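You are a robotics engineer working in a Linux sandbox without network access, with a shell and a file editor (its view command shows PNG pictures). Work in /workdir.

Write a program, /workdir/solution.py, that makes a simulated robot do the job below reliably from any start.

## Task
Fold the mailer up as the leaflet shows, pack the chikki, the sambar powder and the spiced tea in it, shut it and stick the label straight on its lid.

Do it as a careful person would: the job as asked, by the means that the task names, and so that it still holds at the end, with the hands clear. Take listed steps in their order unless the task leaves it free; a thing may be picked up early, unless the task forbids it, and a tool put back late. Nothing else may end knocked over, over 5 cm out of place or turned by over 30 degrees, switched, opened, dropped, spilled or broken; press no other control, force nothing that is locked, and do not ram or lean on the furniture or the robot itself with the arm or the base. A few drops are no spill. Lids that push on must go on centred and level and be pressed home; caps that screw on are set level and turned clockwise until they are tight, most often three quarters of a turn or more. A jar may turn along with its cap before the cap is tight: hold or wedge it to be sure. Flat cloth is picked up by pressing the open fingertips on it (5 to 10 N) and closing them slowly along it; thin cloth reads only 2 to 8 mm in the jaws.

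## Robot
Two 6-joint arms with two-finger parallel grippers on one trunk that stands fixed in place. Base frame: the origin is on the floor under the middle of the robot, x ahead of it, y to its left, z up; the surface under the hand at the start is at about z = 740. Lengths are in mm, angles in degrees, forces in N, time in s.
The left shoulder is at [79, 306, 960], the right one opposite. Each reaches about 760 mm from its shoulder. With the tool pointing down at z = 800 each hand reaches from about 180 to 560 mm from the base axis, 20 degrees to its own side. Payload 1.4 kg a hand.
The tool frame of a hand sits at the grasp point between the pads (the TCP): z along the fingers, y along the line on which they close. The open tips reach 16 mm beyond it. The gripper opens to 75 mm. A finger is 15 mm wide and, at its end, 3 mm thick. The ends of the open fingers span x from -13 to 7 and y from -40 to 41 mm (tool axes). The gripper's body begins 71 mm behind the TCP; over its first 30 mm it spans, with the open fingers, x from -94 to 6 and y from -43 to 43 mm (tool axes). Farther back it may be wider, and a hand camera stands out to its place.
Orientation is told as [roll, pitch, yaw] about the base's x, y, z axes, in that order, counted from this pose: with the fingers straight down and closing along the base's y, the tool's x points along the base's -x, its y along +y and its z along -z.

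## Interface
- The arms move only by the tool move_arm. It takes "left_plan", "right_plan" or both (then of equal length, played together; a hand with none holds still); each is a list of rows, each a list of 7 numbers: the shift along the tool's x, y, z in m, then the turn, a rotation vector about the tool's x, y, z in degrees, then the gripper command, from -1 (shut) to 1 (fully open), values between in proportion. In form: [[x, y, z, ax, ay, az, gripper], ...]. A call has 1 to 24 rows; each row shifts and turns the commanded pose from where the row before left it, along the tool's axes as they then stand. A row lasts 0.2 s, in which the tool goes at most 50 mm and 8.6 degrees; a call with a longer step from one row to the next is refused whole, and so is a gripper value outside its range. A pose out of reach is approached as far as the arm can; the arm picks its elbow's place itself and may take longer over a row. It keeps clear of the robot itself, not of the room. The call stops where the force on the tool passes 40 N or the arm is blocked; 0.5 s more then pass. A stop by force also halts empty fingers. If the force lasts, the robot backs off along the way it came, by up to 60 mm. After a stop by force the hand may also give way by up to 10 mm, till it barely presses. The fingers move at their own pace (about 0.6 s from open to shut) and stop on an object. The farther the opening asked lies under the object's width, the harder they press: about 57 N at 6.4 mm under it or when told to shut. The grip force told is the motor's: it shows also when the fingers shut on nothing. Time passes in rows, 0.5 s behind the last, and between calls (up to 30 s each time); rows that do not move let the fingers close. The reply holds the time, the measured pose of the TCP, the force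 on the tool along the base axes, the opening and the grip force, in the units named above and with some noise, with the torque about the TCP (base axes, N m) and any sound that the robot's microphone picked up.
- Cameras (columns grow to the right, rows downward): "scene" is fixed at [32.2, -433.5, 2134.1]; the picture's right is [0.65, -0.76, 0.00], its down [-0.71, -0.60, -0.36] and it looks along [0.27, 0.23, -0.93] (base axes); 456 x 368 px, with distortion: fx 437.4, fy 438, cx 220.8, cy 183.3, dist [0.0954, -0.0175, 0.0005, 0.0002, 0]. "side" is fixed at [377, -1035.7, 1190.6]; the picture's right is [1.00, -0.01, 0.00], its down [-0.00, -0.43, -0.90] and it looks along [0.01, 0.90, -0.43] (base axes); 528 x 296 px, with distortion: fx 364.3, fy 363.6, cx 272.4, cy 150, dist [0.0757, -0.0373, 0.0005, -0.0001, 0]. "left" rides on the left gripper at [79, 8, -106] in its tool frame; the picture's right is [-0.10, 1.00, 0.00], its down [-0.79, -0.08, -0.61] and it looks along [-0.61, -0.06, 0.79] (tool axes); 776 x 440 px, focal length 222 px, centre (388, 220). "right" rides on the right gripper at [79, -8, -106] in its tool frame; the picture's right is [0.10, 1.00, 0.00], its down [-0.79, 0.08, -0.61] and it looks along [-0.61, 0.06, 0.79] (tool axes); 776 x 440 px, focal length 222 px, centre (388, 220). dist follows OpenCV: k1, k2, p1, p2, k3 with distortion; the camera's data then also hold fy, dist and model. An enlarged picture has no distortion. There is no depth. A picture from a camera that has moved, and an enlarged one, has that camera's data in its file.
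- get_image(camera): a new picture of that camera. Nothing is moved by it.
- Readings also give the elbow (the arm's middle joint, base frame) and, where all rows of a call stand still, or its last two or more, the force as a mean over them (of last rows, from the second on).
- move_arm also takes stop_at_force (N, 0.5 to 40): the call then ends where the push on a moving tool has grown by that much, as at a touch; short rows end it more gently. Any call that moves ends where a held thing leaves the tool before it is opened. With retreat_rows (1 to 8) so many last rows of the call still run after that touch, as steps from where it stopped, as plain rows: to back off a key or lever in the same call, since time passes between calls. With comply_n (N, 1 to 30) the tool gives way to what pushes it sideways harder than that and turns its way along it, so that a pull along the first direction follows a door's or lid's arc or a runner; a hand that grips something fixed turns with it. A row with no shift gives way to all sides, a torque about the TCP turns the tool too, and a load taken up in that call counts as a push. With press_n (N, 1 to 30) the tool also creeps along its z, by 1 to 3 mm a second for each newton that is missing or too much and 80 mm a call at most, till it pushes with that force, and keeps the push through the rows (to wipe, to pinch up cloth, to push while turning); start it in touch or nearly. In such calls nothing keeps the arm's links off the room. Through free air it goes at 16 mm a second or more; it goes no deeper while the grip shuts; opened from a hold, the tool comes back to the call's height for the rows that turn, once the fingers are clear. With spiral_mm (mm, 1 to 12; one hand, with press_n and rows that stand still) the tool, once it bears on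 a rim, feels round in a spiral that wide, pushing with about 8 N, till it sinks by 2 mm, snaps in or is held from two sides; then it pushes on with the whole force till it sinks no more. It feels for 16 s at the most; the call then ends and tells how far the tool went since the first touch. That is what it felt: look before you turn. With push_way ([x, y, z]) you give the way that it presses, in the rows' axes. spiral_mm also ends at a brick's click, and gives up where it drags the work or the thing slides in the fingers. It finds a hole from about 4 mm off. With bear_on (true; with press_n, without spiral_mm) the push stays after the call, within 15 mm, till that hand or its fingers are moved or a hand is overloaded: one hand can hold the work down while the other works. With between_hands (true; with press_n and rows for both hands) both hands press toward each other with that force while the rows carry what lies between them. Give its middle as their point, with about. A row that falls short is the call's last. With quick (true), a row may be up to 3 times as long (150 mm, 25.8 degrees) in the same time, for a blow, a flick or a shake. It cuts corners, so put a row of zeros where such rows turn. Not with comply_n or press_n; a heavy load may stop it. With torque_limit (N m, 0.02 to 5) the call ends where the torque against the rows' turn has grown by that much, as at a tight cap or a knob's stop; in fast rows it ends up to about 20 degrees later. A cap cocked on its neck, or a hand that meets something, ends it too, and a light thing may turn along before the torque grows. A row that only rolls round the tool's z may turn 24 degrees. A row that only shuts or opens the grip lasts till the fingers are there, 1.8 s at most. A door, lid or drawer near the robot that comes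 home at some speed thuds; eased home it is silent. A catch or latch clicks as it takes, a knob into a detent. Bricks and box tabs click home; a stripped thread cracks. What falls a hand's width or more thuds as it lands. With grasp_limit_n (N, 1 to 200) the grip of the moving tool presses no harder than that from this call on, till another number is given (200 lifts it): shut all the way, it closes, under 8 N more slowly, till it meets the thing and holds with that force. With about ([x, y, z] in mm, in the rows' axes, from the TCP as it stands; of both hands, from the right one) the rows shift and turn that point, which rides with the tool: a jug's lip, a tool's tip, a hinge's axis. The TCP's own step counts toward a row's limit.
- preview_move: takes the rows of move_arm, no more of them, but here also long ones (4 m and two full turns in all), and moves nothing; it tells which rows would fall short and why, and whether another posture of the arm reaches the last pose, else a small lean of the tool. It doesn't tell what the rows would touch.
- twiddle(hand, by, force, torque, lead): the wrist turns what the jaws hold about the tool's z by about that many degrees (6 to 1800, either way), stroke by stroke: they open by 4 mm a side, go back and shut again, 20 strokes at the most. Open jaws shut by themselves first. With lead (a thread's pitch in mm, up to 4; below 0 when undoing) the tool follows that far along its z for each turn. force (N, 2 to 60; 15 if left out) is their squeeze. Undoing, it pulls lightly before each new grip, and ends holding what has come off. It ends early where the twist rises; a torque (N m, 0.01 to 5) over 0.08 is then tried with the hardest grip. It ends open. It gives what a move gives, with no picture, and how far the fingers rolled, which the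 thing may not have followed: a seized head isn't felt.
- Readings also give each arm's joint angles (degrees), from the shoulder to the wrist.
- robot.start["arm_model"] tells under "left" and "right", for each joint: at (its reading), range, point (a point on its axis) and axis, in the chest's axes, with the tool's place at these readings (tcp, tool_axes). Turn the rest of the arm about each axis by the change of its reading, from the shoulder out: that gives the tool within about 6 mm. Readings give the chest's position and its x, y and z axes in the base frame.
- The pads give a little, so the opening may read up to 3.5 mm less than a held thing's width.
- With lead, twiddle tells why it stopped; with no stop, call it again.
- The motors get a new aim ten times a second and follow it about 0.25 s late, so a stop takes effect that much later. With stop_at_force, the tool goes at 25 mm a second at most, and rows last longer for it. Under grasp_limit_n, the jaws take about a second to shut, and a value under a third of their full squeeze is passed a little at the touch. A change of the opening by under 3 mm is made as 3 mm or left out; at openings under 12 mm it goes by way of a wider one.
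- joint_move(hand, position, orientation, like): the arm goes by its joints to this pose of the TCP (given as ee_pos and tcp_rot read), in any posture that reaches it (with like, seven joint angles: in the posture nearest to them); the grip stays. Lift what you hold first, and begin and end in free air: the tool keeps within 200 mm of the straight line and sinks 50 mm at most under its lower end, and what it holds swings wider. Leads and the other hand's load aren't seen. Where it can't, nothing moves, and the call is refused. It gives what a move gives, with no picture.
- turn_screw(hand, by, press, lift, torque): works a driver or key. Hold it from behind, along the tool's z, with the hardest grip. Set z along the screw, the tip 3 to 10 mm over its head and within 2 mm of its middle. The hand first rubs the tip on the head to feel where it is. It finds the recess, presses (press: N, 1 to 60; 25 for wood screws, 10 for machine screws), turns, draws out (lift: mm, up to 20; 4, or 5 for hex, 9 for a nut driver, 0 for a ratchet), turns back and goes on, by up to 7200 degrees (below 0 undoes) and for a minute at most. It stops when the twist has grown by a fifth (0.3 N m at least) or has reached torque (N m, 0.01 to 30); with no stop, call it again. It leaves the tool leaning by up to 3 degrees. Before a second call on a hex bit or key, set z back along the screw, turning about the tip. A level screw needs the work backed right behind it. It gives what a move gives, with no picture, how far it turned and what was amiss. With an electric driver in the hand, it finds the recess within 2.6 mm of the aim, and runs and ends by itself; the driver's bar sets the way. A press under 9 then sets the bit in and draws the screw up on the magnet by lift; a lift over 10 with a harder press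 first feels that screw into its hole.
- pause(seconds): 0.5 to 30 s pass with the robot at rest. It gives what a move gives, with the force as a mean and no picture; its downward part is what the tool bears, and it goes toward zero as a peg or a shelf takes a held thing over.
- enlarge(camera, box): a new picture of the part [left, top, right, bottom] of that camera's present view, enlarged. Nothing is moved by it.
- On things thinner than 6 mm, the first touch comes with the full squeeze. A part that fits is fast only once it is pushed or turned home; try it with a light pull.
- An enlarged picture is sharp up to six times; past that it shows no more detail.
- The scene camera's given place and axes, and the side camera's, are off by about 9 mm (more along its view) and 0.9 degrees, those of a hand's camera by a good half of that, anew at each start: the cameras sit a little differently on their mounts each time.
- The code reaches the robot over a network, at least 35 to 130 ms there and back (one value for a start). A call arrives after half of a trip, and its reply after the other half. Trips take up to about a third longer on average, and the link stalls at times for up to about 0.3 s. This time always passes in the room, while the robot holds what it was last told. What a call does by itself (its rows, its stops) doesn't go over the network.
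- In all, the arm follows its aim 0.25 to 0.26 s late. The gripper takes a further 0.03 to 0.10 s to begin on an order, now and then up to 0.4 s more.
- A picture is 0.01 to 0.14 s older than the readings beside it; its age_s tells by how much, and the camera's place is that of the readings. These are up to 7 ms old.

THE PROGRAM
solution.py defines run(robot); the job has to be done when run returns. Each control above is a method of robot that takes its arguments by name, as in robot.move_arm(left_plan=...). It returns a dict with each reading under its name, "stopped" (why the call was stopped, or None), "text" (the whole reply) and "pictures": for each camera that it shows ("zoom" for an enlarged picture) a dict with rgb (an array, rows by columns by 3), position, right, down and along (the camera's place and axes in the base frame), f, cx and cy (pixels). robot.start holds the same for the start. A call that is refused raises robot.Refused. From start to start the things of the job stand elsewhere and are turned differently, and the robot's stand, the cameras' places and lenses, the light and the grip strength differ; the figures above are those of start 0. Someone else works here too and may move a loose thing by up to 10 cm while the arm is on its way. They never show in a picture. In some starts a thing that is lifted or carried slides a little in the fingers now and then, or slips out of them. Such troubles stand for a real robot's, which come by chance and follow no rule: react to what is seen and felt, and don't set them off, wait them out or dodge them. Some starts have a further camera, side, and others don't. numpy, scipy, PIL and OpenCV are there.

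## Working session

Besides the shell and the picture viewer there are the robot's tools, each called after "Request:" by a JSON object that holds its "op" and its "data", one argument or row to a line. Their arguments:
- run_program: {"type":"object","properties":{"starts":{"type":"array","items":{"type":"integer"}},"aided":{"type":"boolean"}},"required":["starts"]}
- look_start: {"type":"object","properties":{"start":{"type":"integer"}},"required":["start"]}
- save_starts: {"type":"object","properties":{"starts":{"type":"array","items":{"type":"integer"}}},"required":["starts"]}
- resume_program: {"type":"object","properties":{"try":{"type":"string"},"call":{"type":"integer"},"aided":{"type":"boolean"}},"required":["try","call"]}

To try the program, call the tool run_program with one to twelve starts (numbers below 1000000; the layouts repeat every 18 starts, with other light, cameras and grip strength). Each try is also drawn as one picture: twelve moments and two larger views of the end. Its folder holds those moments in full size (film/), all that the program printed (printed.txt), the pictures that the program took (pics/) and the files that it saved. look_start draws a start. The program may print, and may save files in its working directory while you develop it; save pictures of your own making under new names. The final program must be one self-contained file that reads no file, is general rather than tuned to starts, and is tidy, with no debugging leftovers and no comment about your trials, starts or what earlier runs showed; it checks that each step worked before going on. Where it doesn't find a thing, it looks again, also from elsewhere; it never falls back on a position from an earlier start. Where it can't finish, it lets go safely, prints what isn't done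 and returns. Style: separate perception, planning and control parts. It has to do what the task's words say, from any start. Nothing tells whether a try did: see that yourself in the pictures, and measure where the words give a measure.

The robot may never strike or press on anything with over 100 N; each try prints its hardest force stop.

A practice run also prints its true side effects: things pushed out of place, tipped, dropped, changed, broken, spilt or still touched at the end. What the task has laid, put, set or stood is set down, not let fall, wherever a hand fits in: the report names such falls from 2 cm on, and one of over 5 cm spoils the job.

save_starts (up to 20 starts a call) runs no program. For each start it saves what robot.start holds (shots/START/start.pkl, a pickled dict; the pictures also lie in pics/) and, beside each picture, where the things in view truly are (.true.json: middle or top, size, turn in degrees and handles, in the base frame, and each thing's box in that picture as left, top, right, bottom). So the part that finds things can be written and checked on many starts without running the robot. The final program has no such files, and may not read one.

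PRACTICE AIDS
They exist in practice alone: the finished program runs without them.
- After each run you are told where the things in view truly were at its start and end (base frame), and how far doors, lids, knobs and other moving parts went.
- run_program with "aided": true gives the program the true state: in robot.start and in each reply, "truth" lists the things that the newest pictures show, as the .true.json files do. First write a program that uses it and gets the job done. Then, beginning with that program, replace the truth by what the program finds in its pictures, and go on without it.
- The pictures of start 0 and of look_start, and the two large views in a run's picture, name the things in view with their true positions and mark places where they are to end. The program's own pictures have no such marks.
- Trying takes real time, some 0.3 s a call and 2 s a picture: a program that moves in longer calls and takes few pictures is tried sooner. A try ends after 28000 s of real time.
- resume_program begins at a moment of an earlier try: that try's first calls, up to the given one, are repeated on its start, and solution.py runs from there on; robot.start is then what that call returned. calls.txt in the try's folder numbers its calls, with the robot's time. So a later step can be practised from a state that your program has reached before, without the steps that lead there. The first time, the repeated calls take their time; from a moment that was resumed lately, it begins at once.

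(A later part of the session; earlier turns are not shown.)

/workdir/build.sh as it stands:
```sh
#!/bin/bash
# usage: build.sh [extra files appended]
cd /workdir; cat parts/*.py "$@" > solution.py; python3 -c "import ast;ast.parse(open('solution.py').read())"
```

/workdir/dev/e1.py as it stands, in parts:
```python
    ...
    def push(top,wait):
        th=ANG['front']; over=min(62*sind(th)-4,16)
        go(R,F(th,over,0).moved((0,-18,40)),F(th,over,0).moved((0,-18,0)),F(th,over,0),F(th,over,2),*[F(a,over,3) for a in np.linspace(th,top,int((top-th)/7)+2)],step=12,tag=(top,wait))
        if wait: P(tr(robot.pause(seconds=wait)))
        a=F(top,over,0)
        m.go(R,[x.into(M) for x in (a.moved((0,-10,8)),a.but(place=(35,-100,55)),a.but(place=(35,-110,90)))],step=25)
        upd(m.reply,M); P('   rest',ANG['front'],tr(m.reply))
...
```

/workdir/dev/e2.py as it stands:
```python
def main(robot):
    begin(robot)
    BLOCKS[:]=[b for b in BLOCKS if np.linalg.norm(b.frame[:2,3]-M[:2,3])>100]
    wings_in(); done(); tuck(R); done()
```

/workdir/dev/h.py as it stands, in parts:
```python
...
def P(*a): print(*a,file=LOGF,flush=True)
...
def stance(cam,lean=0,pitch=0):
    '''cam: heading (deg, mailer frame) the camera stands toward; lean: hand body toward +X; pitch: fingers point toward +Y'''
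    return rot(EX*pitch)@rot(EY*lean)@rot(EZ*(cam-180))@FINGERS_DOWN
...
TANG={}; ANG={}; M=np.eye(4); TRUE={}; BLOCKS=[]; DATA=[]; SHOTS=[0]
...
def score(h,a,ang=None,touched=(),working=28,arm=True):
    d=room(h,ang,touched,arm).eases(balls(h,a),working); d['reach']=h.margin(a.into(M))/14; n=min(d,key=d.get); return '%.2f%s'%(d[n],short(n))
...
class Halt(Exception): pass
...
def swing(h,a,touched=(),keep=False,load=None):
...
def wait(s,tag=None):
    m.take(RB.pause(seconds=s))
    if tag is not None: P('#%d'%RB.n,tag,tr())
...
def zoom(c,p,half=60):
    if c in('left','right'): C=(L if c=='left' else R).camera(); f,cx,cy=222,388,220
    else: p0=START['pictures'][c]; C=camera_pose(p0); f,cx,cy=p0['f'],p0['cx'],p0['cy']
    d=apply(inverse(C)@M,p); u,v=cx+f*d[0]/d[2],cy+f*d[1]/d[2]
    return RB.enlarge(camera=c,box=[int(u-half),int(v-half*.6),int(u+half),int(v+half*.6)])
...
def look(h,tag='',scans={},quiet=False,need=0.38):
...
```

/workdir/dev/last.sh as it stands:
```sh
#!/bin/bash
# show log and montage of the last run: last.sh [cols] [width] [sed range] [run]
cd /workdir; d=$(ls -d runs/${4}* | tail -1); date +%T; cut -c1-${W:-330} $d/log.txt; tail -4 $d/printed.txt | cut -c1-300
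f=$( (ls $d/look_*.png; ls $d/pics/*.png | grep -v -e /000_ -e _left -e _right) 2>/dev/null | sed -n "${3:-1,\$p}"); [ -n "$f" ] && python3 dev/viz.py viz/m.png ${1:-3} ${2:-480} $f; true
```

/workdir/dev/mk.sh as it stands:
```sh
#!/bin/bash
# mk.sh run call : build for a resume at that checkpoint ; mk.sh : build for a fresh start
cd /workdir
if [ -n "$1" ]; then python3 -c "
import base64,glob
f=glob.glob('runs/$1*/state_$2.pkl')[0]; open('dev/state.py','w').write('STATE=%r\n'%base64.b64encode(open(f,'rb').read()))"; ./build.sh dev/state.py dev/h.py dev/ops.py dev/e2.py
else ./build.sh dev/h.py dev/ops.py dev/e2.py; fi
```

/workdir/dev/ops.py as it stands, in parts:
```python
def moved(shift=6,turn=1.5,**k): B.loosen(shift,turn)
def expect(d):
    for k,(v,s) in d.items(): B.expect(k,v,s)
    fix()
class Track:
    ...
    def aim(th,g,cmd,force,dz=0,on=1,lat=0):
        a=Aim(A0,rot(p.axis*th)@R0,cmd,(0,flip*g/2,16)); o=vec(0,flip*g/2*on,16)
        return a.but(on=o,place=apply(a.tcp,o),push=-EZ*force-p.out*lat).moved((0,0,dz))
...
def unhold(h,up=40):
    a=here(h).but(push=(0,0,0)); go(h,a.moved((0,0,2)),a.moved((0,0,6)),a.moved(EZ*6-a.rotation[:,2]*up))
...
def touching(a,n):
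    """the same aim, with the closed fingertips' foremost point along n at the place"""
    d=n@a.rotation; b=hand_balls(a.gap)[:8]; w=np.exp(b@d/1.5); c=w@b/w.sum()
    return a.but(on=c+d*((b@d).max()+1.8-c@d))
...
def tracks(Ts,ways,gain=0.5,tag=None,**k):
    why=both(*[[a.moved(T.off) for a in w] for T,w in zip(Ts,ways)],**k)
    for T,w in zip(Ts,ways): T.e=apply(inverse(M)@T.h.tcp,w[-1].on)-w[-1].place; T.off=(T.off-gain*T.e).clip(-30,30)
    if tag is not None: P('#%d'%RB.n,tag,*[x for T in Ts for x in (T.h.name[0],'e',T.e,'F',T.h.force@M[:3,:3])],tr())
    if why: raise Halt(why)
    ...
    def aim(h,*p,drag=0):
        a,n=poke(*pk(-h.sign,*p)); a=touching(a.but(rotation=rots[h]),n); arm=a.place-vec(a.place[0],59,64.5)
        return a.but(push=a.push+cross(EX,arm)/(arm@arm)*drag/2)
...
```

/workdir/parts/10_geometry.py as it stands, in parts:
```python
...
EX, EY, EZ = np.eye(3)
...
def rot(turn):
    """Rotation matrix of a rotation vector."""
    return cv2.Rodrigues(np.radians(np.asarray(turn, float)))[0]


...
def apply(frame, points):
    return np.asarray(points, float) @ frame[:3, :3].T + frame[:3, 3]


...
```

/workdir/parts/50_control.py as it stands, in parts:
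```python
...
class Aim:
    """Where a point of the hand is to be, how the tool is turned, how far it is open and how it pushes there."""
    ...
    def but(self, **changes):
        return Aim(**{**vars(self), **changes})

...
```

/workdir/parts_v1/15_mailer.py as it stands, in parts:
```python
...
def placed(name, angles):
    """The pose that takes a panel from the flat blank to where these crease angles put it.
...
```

```bash
cd /workdir && W=260 dev/last.sh 3 480
```

```text
13:31:48
1.38flap 1.47flap 1.45flap 1.44flap
1.49flap 1.57flap 1.52flap 1.50flap
#434 pressed l e [ 2.2 -0.7  4.7] F [-1.7 -0.1 -0.7] r e [-3.7  0.3  0.9] F [1.4 0.7 0.1] T[346, 22, 741] y-91.0 t0 flap=56 w-=98 w+=101 lid=-5
#435 12 l e [ 4.2 -0.3  3.2] F [-2.4  1.4  0.4] r e [-0.9  1.1  5.5] F [0.5 2.4 0.6] T[346, 22, 741] y-91.0 t0 flap=73 w-=98 w+=95
#436 32 l e [3.7 0.3 2.2] F [-1.  -2.8  3.4] r e [-2.1  1.3  4.7] F [ 0.1 -0.5  1.4] T[346, 22, 741] y-91.0 t0 flap=95 w-=96 w+=95 lid=7
#437 52 l e [-2.4  1.4  1.4] F [0.4 0.  2. ] r e [1.8 2.2 2.6] F [ 0.7 -3.1  4.7] T[346, 22, 741] y-91.0 t0 w-=72 w+=74
#441 look wings in r q0.55/272/1 d [-0.9  1.6  0.4] E[346.8  17.3 738.1 -92.1] back=87 lid=10 flap=60 w+=87 w-=85 T[346, 22, 741] y-91.0 t0 flap=67 w-=66 w+=66
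== #441  E[346.8  17.3 738.1 -92.1] back=87 lid=10 flap=60 w+=87 w-=85
best tuck r (0, 15, -15) 1.24 1.88front 1.15lid 1.29lid 1.44lid 1.40flap 1.34flap
steady l 0.60 (-95.5, 0) t48>-176 c-89
#445 steady l err [-2.6 -0.4 -4.5] rot [-0.7  0.9  0.3] off [0.  1.4 0.7] F [ 0.4 -0.4 14.8] g0.0 T[346, 22, 741] y-91.0 t0 w-=66 w+=66 lid=4 back=91
#448 look tuck r q0.70/179/0 d [ 1.9  0.8 -1.4] E[347.6  18.5 738.  -91.4] back=88 lid=6 flap=65 w+=89 w-=69 T[346, 22, 741] y-91.0 t0 flap=66 w-=66 w+=66 lid=4 back=91
#450 (46, 65.80049450957316, 30) r err [-1.5  8.2 12.4] rot [ 2.2  0.3 -0. ] off [ 0.9 -5.  -4.2] F [-1.1  0.7  2.4] g34.3 T[346, 22, 741] y-91.0 t0 flap=99 w-=66 w+=66 lid=14 back=91
#451 (52, 85, 36) r err [ 1.2  6.4 -9.1] rot [ 1.5 -0.3 -0.4] off [ 0.2 -8.8  1.3] F [-0.6  0.3  1.1] g47.2 T[346, 22, 741] y-91.0 t0 flap=67 w-=66 w+=66 lid=4 back=91
#452 (55, 100, 40) r err [-1.2 11.1 -1.4] rot [ 3.5  0.2 -0.5] off [  0.9 -15.5   2.1] F [ 0.6 -0.7 -0.4] g53.2 T[346, 22, 741] y-91.0 t0 flap=66 w-=66 w+=66 back=91
#453 (58, 116, 40) r err [-3.8 20.6  8.5] rot [ 6.9  1.2 -1.1] off [  3.2 -27.8  -3. ] F [ 6.8 -3.4 -1.1] g53.2 T[346, 22, 741] y-91.0 t0 flap=61 w-=66 w+=66 back=90
#454 again r err [-1.7  8.8  3.2] rot [ 7.2  1.  -1. ] off [  4.2 -30.   -4.9] F [-5.6  3.2 -0.5] g53.2 T[346, 22, 741] y-91.0 t0 flap=61 w-=66 w+=66 back=90
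#456 (62, 114, 39) r err [0.1 7.2 1.7] rot [ 7.3  1.1 -1. ] off [  4.1 -30.   -5.9] F [-0.6 -0.   1.2] g56.3 T[346, 22, 741] y-91.0 t0 flap=61 w-=66 back=90
#457 (68, 109, 36) r err [-1.1  7.   0.9] rot [ 7.5  1.1 -0.9] off [  4.8 -30.   -6.4] F [ 2.  -1.5  0.4] g59.1 T[346, 22, 741] y-91.0 t0 flap=61 w-=66 back=90
along 56.78835270850615
#459 free r err [  1.9 -12.2 -12.7] rot [-1.2 -0.5 -0.1] off [ 1.4 -9.  -6.4] F [ 5.9 -1.7  0.1] g74.9 T[346, 22, 741] y-91.0 t0 w-=66 back=90
#460 80 r err [  3.9 -17.7 -18.7] rot [-1.9 -1.2  0. ] off [-0.5 -0.2  2.9] F [-5.2  2.4 -1.5] g74.9 T[346, 22, 741] y-91.0 t0 w-=66 back=90
#461 home r err [  6.8 -16.1 -25. ] rot [-5.1 -1.6 -0.1] off [-0.5 -0.2  2.9] F [ 5.1 -3.   1.1] g74.9 T[346, 22, 741] y-91.0 t0 w-=66 back=90
#462  r aim [-15.5 -31.2  68.6] is [ -8.3 -47.6  40.7] F [-0.3 -1.   0.1] o15 g74.9/0  T[346, 22, 741] y-91.0 t0 w-=66 back=90
#466 look shut r q0.50/173/0 d [-1.6 -2.3 -1. ] E[348.3  18.5 738.1 -91.3] back=88 lid=83 flap=89 w+=89 w-=69 T[346, 22, 741] y-91.0 t0 flap=61 w-=66 w+=66
#468  r aim [-16.5 -33.3 134.4] is [-16.6 -33.2 137.6] F [ 0.1 -0.3 -0.5] o1 g74.9/0  T[346, 22, 741] y-91.0 t0 flap=61 w-=66 w+=66
== #468  E[348.3  18.5 738.1 -91.3] back=88 lid=83 flap=89 w+=89 w-=69
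```

```bash
cd /workdir && cat >> dev/ops.py <<'E'
def wing_press(s,l,N=0,off=0,down=0,tilt=66,ahead=8,lead=-15):
    Ld=placed('lid',{'back':90,'lid':l}); Rt=rot(Ld[:3,1]*-s*5)@rot(EX*(0.8*l+lead))@rot(EY*s*tilt)@stance(-90)
    a=touching(Aim(apply(Ld,(s*(88.5+off),121.7+85,1.5+ahead)),Rt,0),-s*EX); a=a.but(on=a.on*(0,1,1)+(-0.5,0,0))
    arm=85*Ld[:3,1]; M_=np.interp(l,(0,5,50),(0,200,400))*(N>0)
    return a.but(push=-s*EX*N+Ld[:3,2]*M_/85/2-Ld[:3,1]*down)
def wings_in(end=52,N=9):
    A=lambda h,l,*a,**k:wing_press(-h.sign,l,*a,**k)
    for h in m.hands:
        if h.aim.push.any(): unhold(h)
    for h in m.hands:
        P(*[score(h,a,{**ANG,'lid':l,('wing',1):90,('wing',-1):90},['flap','lid',('wing',-h.sign)],30,False) for l in (0,20,35,end) for a in [A(h,l)]])
        swing(h,A(h,ANG['lid'],off=45),keep=True); look(h,'wing',quiet=True)
    l0=ANG['lid']; Ts=[Track(h) for h in m.hands]
    tracks(Ts,[[A(h,l0,off=16)] for h in m.hands],0.8)
    tracks(Ts,[[A(h,l0,off=7),A(h,l0,2,4),A(h,l0,N*0.6)] for h in m.hands],0.5,'touch',step=5)
    tracks(Ts,[[A(h,l0,N),A(h,l0,N,down=1.5)] for h in m.hands],0.3,'pressed',step=5)
    for a,b in ((l0,14),(14,32),(32,end)):
        tracks(Ts,[[A(h,l,N,down=np.interp(l,(20,50),(1.5,0.5))) for l in np.linspace(a,b,5)[1:]] for h in m.hands],0.5,b,step=5)
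    wait(3); zoom('side',(0,0,90),70)
    for T in Ts: T.off*=0.3
    tracks(Ts,[[A(h,end-4,N*0.6),A(h,end-6,0,0),A(h,end-6,0,40)] for h in m.hands],0,'off')
    expect({'lid':(end-12,12),('wing',1):(88,1),('wing',-1):(88,1)}); moved(4,1.5); look(R,'wings in')
    if TANG['wing',1]<80: raise Halt('wings')
E
dev/mk.sh 068 426
```

```text
(no output)
```

Request:
{"op": "resume_program", "data": {
  "try": "068_start10",
  "call": 426,
  "aided": true
}}

```text
start 10: the program ran to its end; ended at 765 s after 16 calls; force stops 0; side effects: none; picture: runs/070_start10/film.png
truly, at the start (base frame, mm): mailer middle [391.0, -20.0, 741.0], turned -73.0 degrees; chikki middle [373.0, -516.0, 749.0], turned -139.0 degrees; mailer inside top [395.0, -19.0, 743.0], turned -73.0 degrees; sambar powder middle [370.0, 331.0, 751.0], turned 179.0 degrees; spiced tea middle [294.0, -304.0, 751.0], turned -154.0 degrees; label middle [545.0, -311.0, 815.0], turned -74.0 degrees; mailer right front ear middle [341.0, -162.0, 741.0], turned to -0.0 degrees (shut 90.0, open 0.0); mailer right wall top middle [439.0, -178.0, 741.0], turned to 0.0 degrees (shut 90.0, open 0.0); mailer right inner wall middle [449.0, -210.0, 741.0], turned to 0.0 degrees (shut 90.0, open 0.0); mailer right outer wall middle [429.0, -144.0, 741.0], turned to -0.0 degrees (shut 90.0, open 0.0); mailer left inner wall middle [333.0, 170.0, 741.0], turned to 0.0 degrees (shut 90.0, open 0.0); mailer front wall middle [304.0, -46.0, 741.0], turned to 0.0 degrees (shut 90.0, open 0.0); mailer left wall top middle [343.0, 138.0, 741.0], turned to 0.0 degrees (shut 90.0, open 0.0); mailer right back ear middle [511.0, -110.0, 741.0], turned to 0.0 degrees (shut 90.0, open 0.0);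 label feeder middle [581.0, -300.0, 777.0], turned -74.0 degrees; mailer left outer wall middle [353.0, 104.0, 741.0], turned to -0.0 degrees (shut 90.0, open 0.0)
truly, at the end (base frame, mm): mailer middle [292.0, 14.0, 741.0], turned -104.0 degrees; chikki middle [285.0, -43.0, 752.0], turned 169.0 degrees; mailer inside top [296.0, 13.0, 743.0], turned -104.0 degrees; sambar powder middle [316.0, 70.0, 754.0], turned 168.0 degrees; spiced tea middle [296.0, 10.0, 754.0], turned 166.0 degrees; label middle [545.0, -311.0, 815.0], turned -74.0 degrees; mailer right lid wing middle [299.0, -88.0, 860.0], turned to 63.2 degrees (shut 90.0, open 0.0); mailer left lid wing middle [346.0, 100.0, 860.0], turned to 65.9 degrees (shut 90.0, open 0.0); mailer left wall top middle [316.0, 106.0, 805.0], turned to 85.4 degrees (shut 90.0, open 0.0); mailer right wall top middle [269.0, -78.0, 805.0], turned to 84.8 degrees (shut 90.0, open 0.0); mailer right back ear middle [300.0, -86.0, 771.0], turned to 89.5 degrees (shut 90.0, open 0.0); mailer left outer wall middle [317.0, 110.0, 773.0], turned to 89.6 degrees (shut 90.0, open 0.0); mailer left inner wall middle [315.0, 103.0, 774.0], turned to 93.9 degrees (shut 90.0, open 0.0); mailer right outer wall middle [268.0, -81.0, 773.0], turned to 89.6 degrees (shut 90.0, open 0.0); mailer left front ear middle [284.0, 114.0, 772.0], turned to 89.5 degrees (shut 90.0, open 0.0); mailer right inner wall middle [270.0, -74.0, 774.0], turned to 94.5 degrees (shut 90.0, open 0.0)
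truly, parts that move: mailer right front ear turns from 90 (shut) to 0 (open) degrees: -0 at the start, -0 to -0 on the way, -0 at the end; mailer right wall top turns from 90 (shut) to 0 (open) degrees: 0 at the start, 0 to 84.8 on the way, 84.8 at the end; mailer right inner wall turns from 90 (shut) to 0 (open) degrees: 0 at the start, 0 to 94.5 on the way, 94.5 at the end; mailer right outer wall turns from 90 (shut) to 0 (open) degrees: -0 at the start, -0 to 89.6 on the way, 89.6 at the end; mailer left inner wall turns from 90 (shut) to 0 (open) degrees: 0 at the start, 0 to 93.9 on the way, 93.9 at the end; mailer front wall turns from 90 (shut) to 0 (open) degrees: 0 at the start, 0 to 89.6 on the way, 89.6 at the end; mailer left wall top turns from 90 (shut) to 0 (open) degrees: 0 at the start, 0 to 85.4 on the way, 85.4 at the end; mailer right back ear turns from 90 (shut) to 0 (open) degrees: 0 at the start, 0 to 89.5 on the way, 89.5 at the end
```

```bash
cd /workdir && W=260 dev/last.sh 3 480
```

```text
13:36:00
1.72reach 1.73reach 1.75reach 1.77reach
1.49reach 1.68reach 1.84reach 1.81reach
#434 touch l e [ 9.6 -3.3  5.4] F [-2.3  5.5 -1.8] r e [-8.1 -3.4  2.9] F [ 0.8  2.6 -0.3] T[342, 21, 741] y-91.0 t0 flap=56 w-=66 w+=66 lid=9
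#435 pressed l e [ 9.5 -2.1  2.3] F [ 1.1 -0.6  1.4] r e [-9.  -2.2  2.9] F [1.  0.5 0.9] T[342, 21, 741] y-91.0 t0 flap=56 w-=66 w+=66 lid=8
#436 14 l e [ 6.4 -7.3 -0.5] F [-0.6  1.3 -0.4] r e [-6.7 -7.   0. ] F [0.3 2.7 0.9] T[326, 22, 742] y-91.0 t0 flap=56 w-=64 w+=65 lid=16
#437 32 l e [ 0.9 -6.5 -2.2] F [-0.7  2.2  0. ] r e [-0.3 -2.1  0.3] F [ 0.7  1.3 -0.2] T[312, 17, 741] y-96.0 t0 w-=66 w+=63 lid=16
#438 52 l e [-0.  -6.8 -2.2] F [-0.8 -0.6  1.5] r e [ 0.5 -1.1  0.3] F [0.8 2.  1.5] T[296, 14, 741] y-103.0 t0 w-=73 w+=63 lid=16
#441 off l e [-3.3  2.  -1.1] F [ 1.7 -1.1 -0.8] r e [ 1.   4.9 -1.1] F [-1.4 -0.8 -1.8] T[292, 14, 741] y-104.0 t0 w-=66 w+=63
#442 look wings in r q0.11/325/0 d [0. 0. 0.] E[347.1  18.9 738.3 -91.3] back=91 lid=40 flap=53 w+=88 w-=88 T[292, 14, 741] y-104.0 t0 w-=66 w+=63
HALT lost
```

```bash
cd /workdir; ls; wc -l parts/* dev/h.py dev/ops.py dev/e2.py; cat dev/e2.py; cat build.sh dev/mk.sh dev/last.sh
```

```text
build.sh
dev
log.txt
parts
parts_v1
pics
runs
shots
solution.py
start0
viz
  113 parts/10_geometry.py
   77 parts/15_mailer.py
  113 parts/20_kinematics.py
   49 parts/25_shapes.py
   94 parts/30_camera.py
  101 parts/32_sketch.py
  171 parts/34_belief.py
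  160 parts/40_room.py
  151 parts/50_control.py
  182 dev/h.py
  416 dev/ops.py
    4 dev/e2.py
 1631 total
def main(robot):
    begin(robot)
    BLOCKS[:]=[b for b in BLOCKS if np.linalg.norm(b.frame[:2,3]-M[:2,3])>100]
    wings_in(); done(); tuck(R); done()
#!/bin/bash
# usage: build.sh [extra files appended]
cd /workdir; cat parts/*.py "$@" > solution.py; python3 -c "import ast;ast.parse(open('solution.py').read())"
#!/bin/bash
# mk.sh run call : build for a resume at that checkpoint ; mk.sh : build for a fresh start
cd /workdir
if [ -n "$1" ]; then python3 -c "
import base64,glob
f=glob.glob('runs/$1*/state_$2.pkl')[0]; open('dev/state.py','w').write('STATE=%r\n'%base64.b64encode(open(f,'rb').read()))"; ./build.sh dev/state.py dev/h.py dev/ops.py dev/e2.py
else ./build.sh dev/h.py dev/ops.py dev/e2.py; fi
#!/bin/bash
# show log and montage of the last run: last.sh [cols] [width] [sed range] [run]
cd /workdir; d=$(ls -d runs/${4}* | tail -1); date +%T; cut -c1-${W:-330} $d/log.txt; tail -4 $d/printed.txt | cut -c1-300
f=$( (ls $d/look_*.png; ls $d/pics/*.png | grep -v -e /000_ -e _left -e _right) 2>/dev/null | sed -n "${3:-1,\$p}"); [ -n "$f" ] && python3 dev/viz.py viz/m.png ${1:-3} ${2:-480} $f; true
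```

```bash
cd /workdir; cat parts/10_geometry* parts/15_mailer* parts/20_kin*
```

```text
import itertools

import cv2
import numpy as np

# ============================================================================
# Geometry: poses are 4 x 4 matrices, lengths mm, angles degrees
# ============================================================================

EX, EY, EZ = np.eye(3)
FINGERS_DOWN = np.diag([-1.0, 1.0, -1.0])


def vec(*values):
    return np.array(values, float)


def unit(v):
    return v / np.linalg.norm(v)


def cross(a, b):
    return vec(a[1] * b[2] - a[2] * b[1], a[2] * b[0] - a[0] * b[2], a[0] * b[1] - a[1] * b[0])


def sind(angle):
    return np.sin(np.radians(angle))


def cosd(angle):
    return np.cos(np.radians(angle))


def wrap(angle, period=360.0):
    return (angle + period / 2) % period - period / 2


def rot(turn):
    """Rotation matrix of a rotation vector."""
    return cv2.Rodrigues(np.radians(np.asarray(turn, float)))[0]


def turn_of(rotation):
    """Rotation vector of a rotation matrix."""
    skew = vec(rotation[2, 1] - rotation[1, 2], rotation[0, 2] - rotation[2, 0], rotation[1, 0] - rotation[0, 1]) / 2
    sine, cosine = np.linalg.norm(skew), (np.trace(rotation) - 1) / 2
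    if cosine < -0.99:
        return np.degrees(cv2.Rodrigues(np.ascontiguousarray(rotation))[0].ravel())
    return np.degrees(skew * (np.arctan2(sine, cosine) / sine if sine > 1e-9 else 1.0))


def pose(position=(0, 0, 0), rotation=np.eye(3)):
    result = np.zeros(rotation.shape[:-2] + (4, 4))
    result[..., :3, :3], result[..., :3, 3], result[..., 3, 3] = rotation, position, 1
    return result


def nudge(six):
    """Pose of a shift and a rotation vector."""
    return pose(six[:3], rot(six[3:6]))


def inverse(frame):
    return pose(-frame[:3, 3] @ frame[:3, :3], frame[:3, :3].T)


def apply(frame, points):
    return np.asarray(points, float) @ frame[:3, :3].T + frame[:3, 3]


def turned(point, turn):
    """Pose that turns about an axis through a point."""
    rotation = rot(turn)
    return pose(point - rotation @ point, rotation)


def difference(a, b):
    """Shift and turn from pose a to pose b, along a's axes."""
    step = inverse(a) @ b
    return np.r_[step[:3, 3], turn_of(step[:3, :3])]


def blend(a, b, part):
    return a @ nudge(difference(a, b) * part)


def shifted(frame, shift):
    return pose(shift) @ frame


def heading(direction):
    return np.degrees(np.arctan2(direction[1], direction[0]))


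def dot(a, b):
    return (a * b).sum(-1)


def units(vectors):
    return vectors / (np.linalg.norm(vectors, axis=-1, keepdims=True) + 1e-9)


def step(value, low, high):
    return np.clip((value - low) / (high - low), 0, 1)


def tool_axes(pointing, closing):
    """The tool's rotation with the fingers pointing one way and closing as nearly along another as can be."""
    z = unit(np.array(pointing, float))
    y = unit(closing - z * (z @ closing))
    return np.stack([cross(y, z), y, z], 1)


# ============================================================================
# The mailer: x along its length, y toward the lid, z up from the table
# ============================================================================

CARD = 3.0
SIDES = (1, -1)


class Panel:
    """A panel of the flat blank: its parent, a point of its crease, the way out from there, and its outline."""

    def __init__(self, parent, crease, out, outline):
        self.parent, self.crease, self.out = parent, vec(*crease, CARD / 2), vec(*out, 0)
        self.axis, self.outline = cross(self.out, EZ), np.array(outline, float)

    def bend(self, angle):
        return turned(self.crease, self.axis * angle)


def mirrored(half, axis):
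    """An outline from one half of it."""
    flip = vec(-1, 1) if axis == 0 else vec(1, -1)
    return list(half) + [point * flip for point in np.array(half, float)[::-1]]


def make_panels():
    notch = [(11 * cosd(a), -121.3 + 11 * sind(a)) for a in (0, 36, 72)]
    corner = [(60.3 + 22 * cosd(a), 271.8 + 22 * sind(a)) for a in (0, 30, 60, 90)]
    ear = np.array([(94.8, 62), (146, 62), (150, 66), (150, 103.5), (125, 117.7), (94.8, 120)])
    wing = np.array([(87, 124), (103.5, 129.7), (114, 137), (125, 149.5), (135, 163), (140.8, 173.5), (140.8, 211.5),
                     (87, 230.5)])
    panels = {
        "base": Panel(None, (0, 59), (0, -1), mirrored([(98.2, -59), (98.2, 59)], 0)),
        "front": Panel("base", (0, -59), (0, -1), mirrored([(94.8, -59), (94.8, -121.3)] + notch, 0)),
        "back": Panel("base", (0, 59), (0, 1), mirrored([(94.8, 59), (94.8, 121.7)], 0)),
        "lid": Panel("back", (0, 121.7), (0, 1), mirrored([(87, 121.7), (87, 236.6)], 0)),
        "flap": Panel("lid", (0, 236.6), (0, 1), mirrored([(82.3, 236.6)] + corner, 0)),
    }
    for s in SIDES:
        def strip(parent, half):
            return Panel(parent, (s * half[0][0], 0), (s, 0), mirrored([(s * x, y) for x, y in half], 1))

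        panels["front ear", s] = Panel("front", (s * 94.8, -91), (s, 0), ear * (s, -1))
        panels["back ear", s] = Panel("back", (s * 94.8, 91), (s, 0), ear * (s, 1))
        panels["wing", s] = Panel("lid", (s * 87, 177), (s, 0), wing * (s, 1))
        panels["outer", s] = strip("base", [(98.2, 60.3), (161.2, 60.3)])
        panels["top", s] = strip(("outer", s), [(161.2, 56.4), (168.1, 56.4)])
        panels["inner", s] = strip(("top", s), [(168.1, 56.2), (229.5, 52.5), (229.5, 42), (232, 42), (232, 20),
                                                (229.5, 20)])
    return panels


PANELS = make_panels()
NAMES = list(PANELS)
SLOTS = [np.array([(89.3, 19), (94.5, 19), (94.5, 43), (89.3, 43)]) * (s, t) for s in SIDES for t in SIDES]


def placed(name, angles):
    """The pose that takes a panel from the flat blank to where these crease angles put it.

    The base has an angle, too: the weight of the lid can tip it up about its back crease.
    """
    panel = PANELS[name]
    bend = panel.bend(angles.get(name, 0.0))
    return bend if panel.parent is None else placed(panel.parent, angles) @ bend


def all_placed(angles):
    frames = {None: np.eye(4)}
    for name, panel in PANELS.items():
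        frames[name] = frames[panel.parent] @ panel.bend(angles.get(name, 0.0))
    return np.array([frames[name] for name in NAMES])


def hangs_on(name, other):
    return name is not None and (name == other or hangs_on(PANELS[name].parent, other))

# ============================================================================
# The arms' kinematics
# ============================================================================

class Linkage:
    """Closed-form kinematics of one arm, with its measures from the robot's arm model.

    The six angles are: swing, shoulder, elbow, wrist pitch, wrist yaw, roll.
    """

    LIMITS = np.array([[-140, 140], [-88, 118], [2, 175], [-88, 88], [-88, 88], [-118, 118]], float)

    def __init__(self, model, chest):
        used = [i for i, (low, high) in enumerate(model["range"]) if high > low]
        point, axis = np.array(model["point"])[used] + chest, np.array(model["axis"])[used]
        tcp, (tool_x, _, tool_z) = np.array(model["tcp"]) + chest, np.array(model["tool_axes"])
        self.foot = vec(point[0, 0], point[0, 1], point[1, 2])
        self.offset = np.linalg.norm(point[1, :2] - point[0, :2])
        self.upper = np.linalg.norm(point[2] - point[1])
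        self.fore = np.linalg.norm(point[3] - point[2])
        bend = np.arccos(unit(point[2] - point[1]) @ unit(point[3] - point[2]))
        self.crank = model["at"][used[2]] - np.degrees(bend)
        wrist = point[4] - axis[4] * ((point[4] - point[3]) @ axis[4])
        self.wrist = np.linalg.norm(wrist - point[3])
        self.tool = vec((tcp - wrist) @ tool_x, 0, (tcp - wrist) @ tool_z)

    def chain(self, q):
        """For one posture or many: the TCP's pose, and a point and the axis of each joint."""
        swing, shoulder_angle, elbow_angle, pitch, yaw, roll = q.T[..., None]
        out, side = EX * cosd(swing) + EY * sind(swing), EY * cosd(swing) - EX * sind(swing)
        fore, pitch = shoulder_angle + elbow_angle - self.crank, shoulder_angle + elbow_angle + pitch - 90
        ahead, above = out * cosd(pitch) - EZ * sind(pitch), out * sind(pitch) + EZ * cosd(pitch)
        shoulder = self.foot + self.offset * out
        elbow = shoulder + self.upper * (out * sind(shoulder_angle) + EZ * cosd(shoulder_angle))
        knuckle = elbow + self.fore * (out * sind(fore) + EZ * cosd(fore))
        wrist = knuckle + self.wrist * ahead
        z, across = ahead * cosd(yaw) + side * sind(yaw), side * cosd(yaw) - ahead * sind(yaw)
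        axes = np.stack([across * sind(roll) - above * cosd(roll), across * cosd(roll) + above * sind(roll), z], -1)
        points = np.stack([self.foot + 0 * out, shoulder, elbow, knuckle, wrist, wrist], -2)
        return pose(wrist + axes @ self.tool, axes), points, np.stack([EZ + 0 * out, side, side, side, above, z], -2)

    def forward(self, q):
        return self.chain(q)[0]

    def solve(self, tcp):
        """For one pose or many: the joint angles, and how far the arm is from being stretched out."""
        x, y, z, place = (tcp[..., :3, column] for column in range(4))
        reach = (place - tcp[..., :3, :3] @ self.tool - self.foot).T
        swing = heading(reach)
        out = np.multiply.outer(cosd(swing), EX) + np.multiply.outer(sind(swing), EY)
        pitch = heading((dot(z, out), -z[..., 2]))
        above = (out.T * sind(pitch)).T + np.multiply.outer(cosd(pitch), EZ)
        u = np.hypot(reach[0], reach[1]) - self.offset - self.wrist * cosd(pitch)
        v = reach[2] + self.wrist * sind(pitch)
        cosine = (u * u + v * v - self.upper ** 2 - self.fore ** 2) / (2 * self.upper * self.fore)
        bend = np.degrees(np.arccos(np.clip(cosine, -1, 1)))
        shoulder = heading((v, u)) - heading((self.upper + self.fore * cosd(bend), self.fore * sind(bend)))
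        elbow = bend + self.crank
        yaw = np.degrees(np.arcsin(np.clip(z[..., 1] * cosd(swing) - z[..., 0] * sind(swing), -1, 1)))
        roll = heading((-dot(x, above), dot(y, above)))
        q = np.stack([swing, shoulder, elbow, pitch + 90 - shoulder - elbow, yaw, roll], -1)
        return q, self.upper + self.fore - np.hypot(u, v)


class Errors:
    """How an arm and its camera truly differ from their readings."""

    # joint zeros, the foot's pose, sag per metre of lever, the camera's pose on the hand, the last posture's own part
    SPREAD = np.r_[1, 1, 1, 2.5, 2.5, 3, [4] * 3, [0.7] * 3, [1.5] * 4, [6] * 3, [0.6] * 3, [0.25] * 3, [0.6] * 3]
    LOCAL = slice(22, 28)

    def __init__(self, linkage, mount):
        self.linkage, self.mount, self.values = linkage, mount, np.zeros(len(self.SPREAD))
        self.posture = np.zeros(6)

    def likeness(self, q):
        """How much of what was seen at the last posture holds at this one."""
        return np.exp(-((q - self.posture) ** 2).sum(-1) / (2 * 45 ** 2))

    def joint_error(self, q):
        tcp, points, axes = self.linkage.chain(q)
        lever = (tcp[..., :3, :] @ vec(-40, 0, -110, 1))[..., None, :] - points
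        torque = (lever[..., 0] * axes[..., 1] - lever[..., 1] * axes[..., 0]) / 1000
        local = np.multiply.outer(self.likeness(q), self.values[self.LOCAL])
        return self.values[:6] + np.r_[0, self.values[12:16], 0] * torque + local

    def foot_error(self):
        return pose(self.values[6:9]) @ turned(self.linkage.foot, self.values[9:12])

    def true_tcp(self, q):
        return self.foot_error() @ self.linkage.forward(q + self.joint_error(q))

    def true_mount(self):
        return pose(self.mount[:3, 3] + self.values[16:19], rot(self.values[19:22]) @ self.mount[:3, :3])

    def reading_for(self, tcp):
        """The joint readings at which the TCP truly has this pose, and their distance from a limit."""
        q, slack = self.linkage.solve(inverse(self.foot_error()) @ tcp)
        q = q - self.joint_error(q)
        limits = self.linkage.LIMITS
        return q, np.minimum(slack / 2 + 1, np.minimum(q - limits[:, 0], limits[:, 1] - q).min(-1))


def read_pose(position, angles):
    """Pose of a position and [roll, pitch, yaw] as the robot tells them."""
    return pose(position, rot(EZ * angles[2]) @ rot(EY * angles[1]) @ rot(EX * angles[0]) @ FINGERS_DOWN)


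def told_angles(tcp):
    r = tcp[:3, :3] @ FINGERS_DOWN
    return [heading((r[2, 2], r[2, 1])), heading((np.hypot(r[0, 0], r[1, 0]), -r[2, 0])), heading(r[:, 0])]
```

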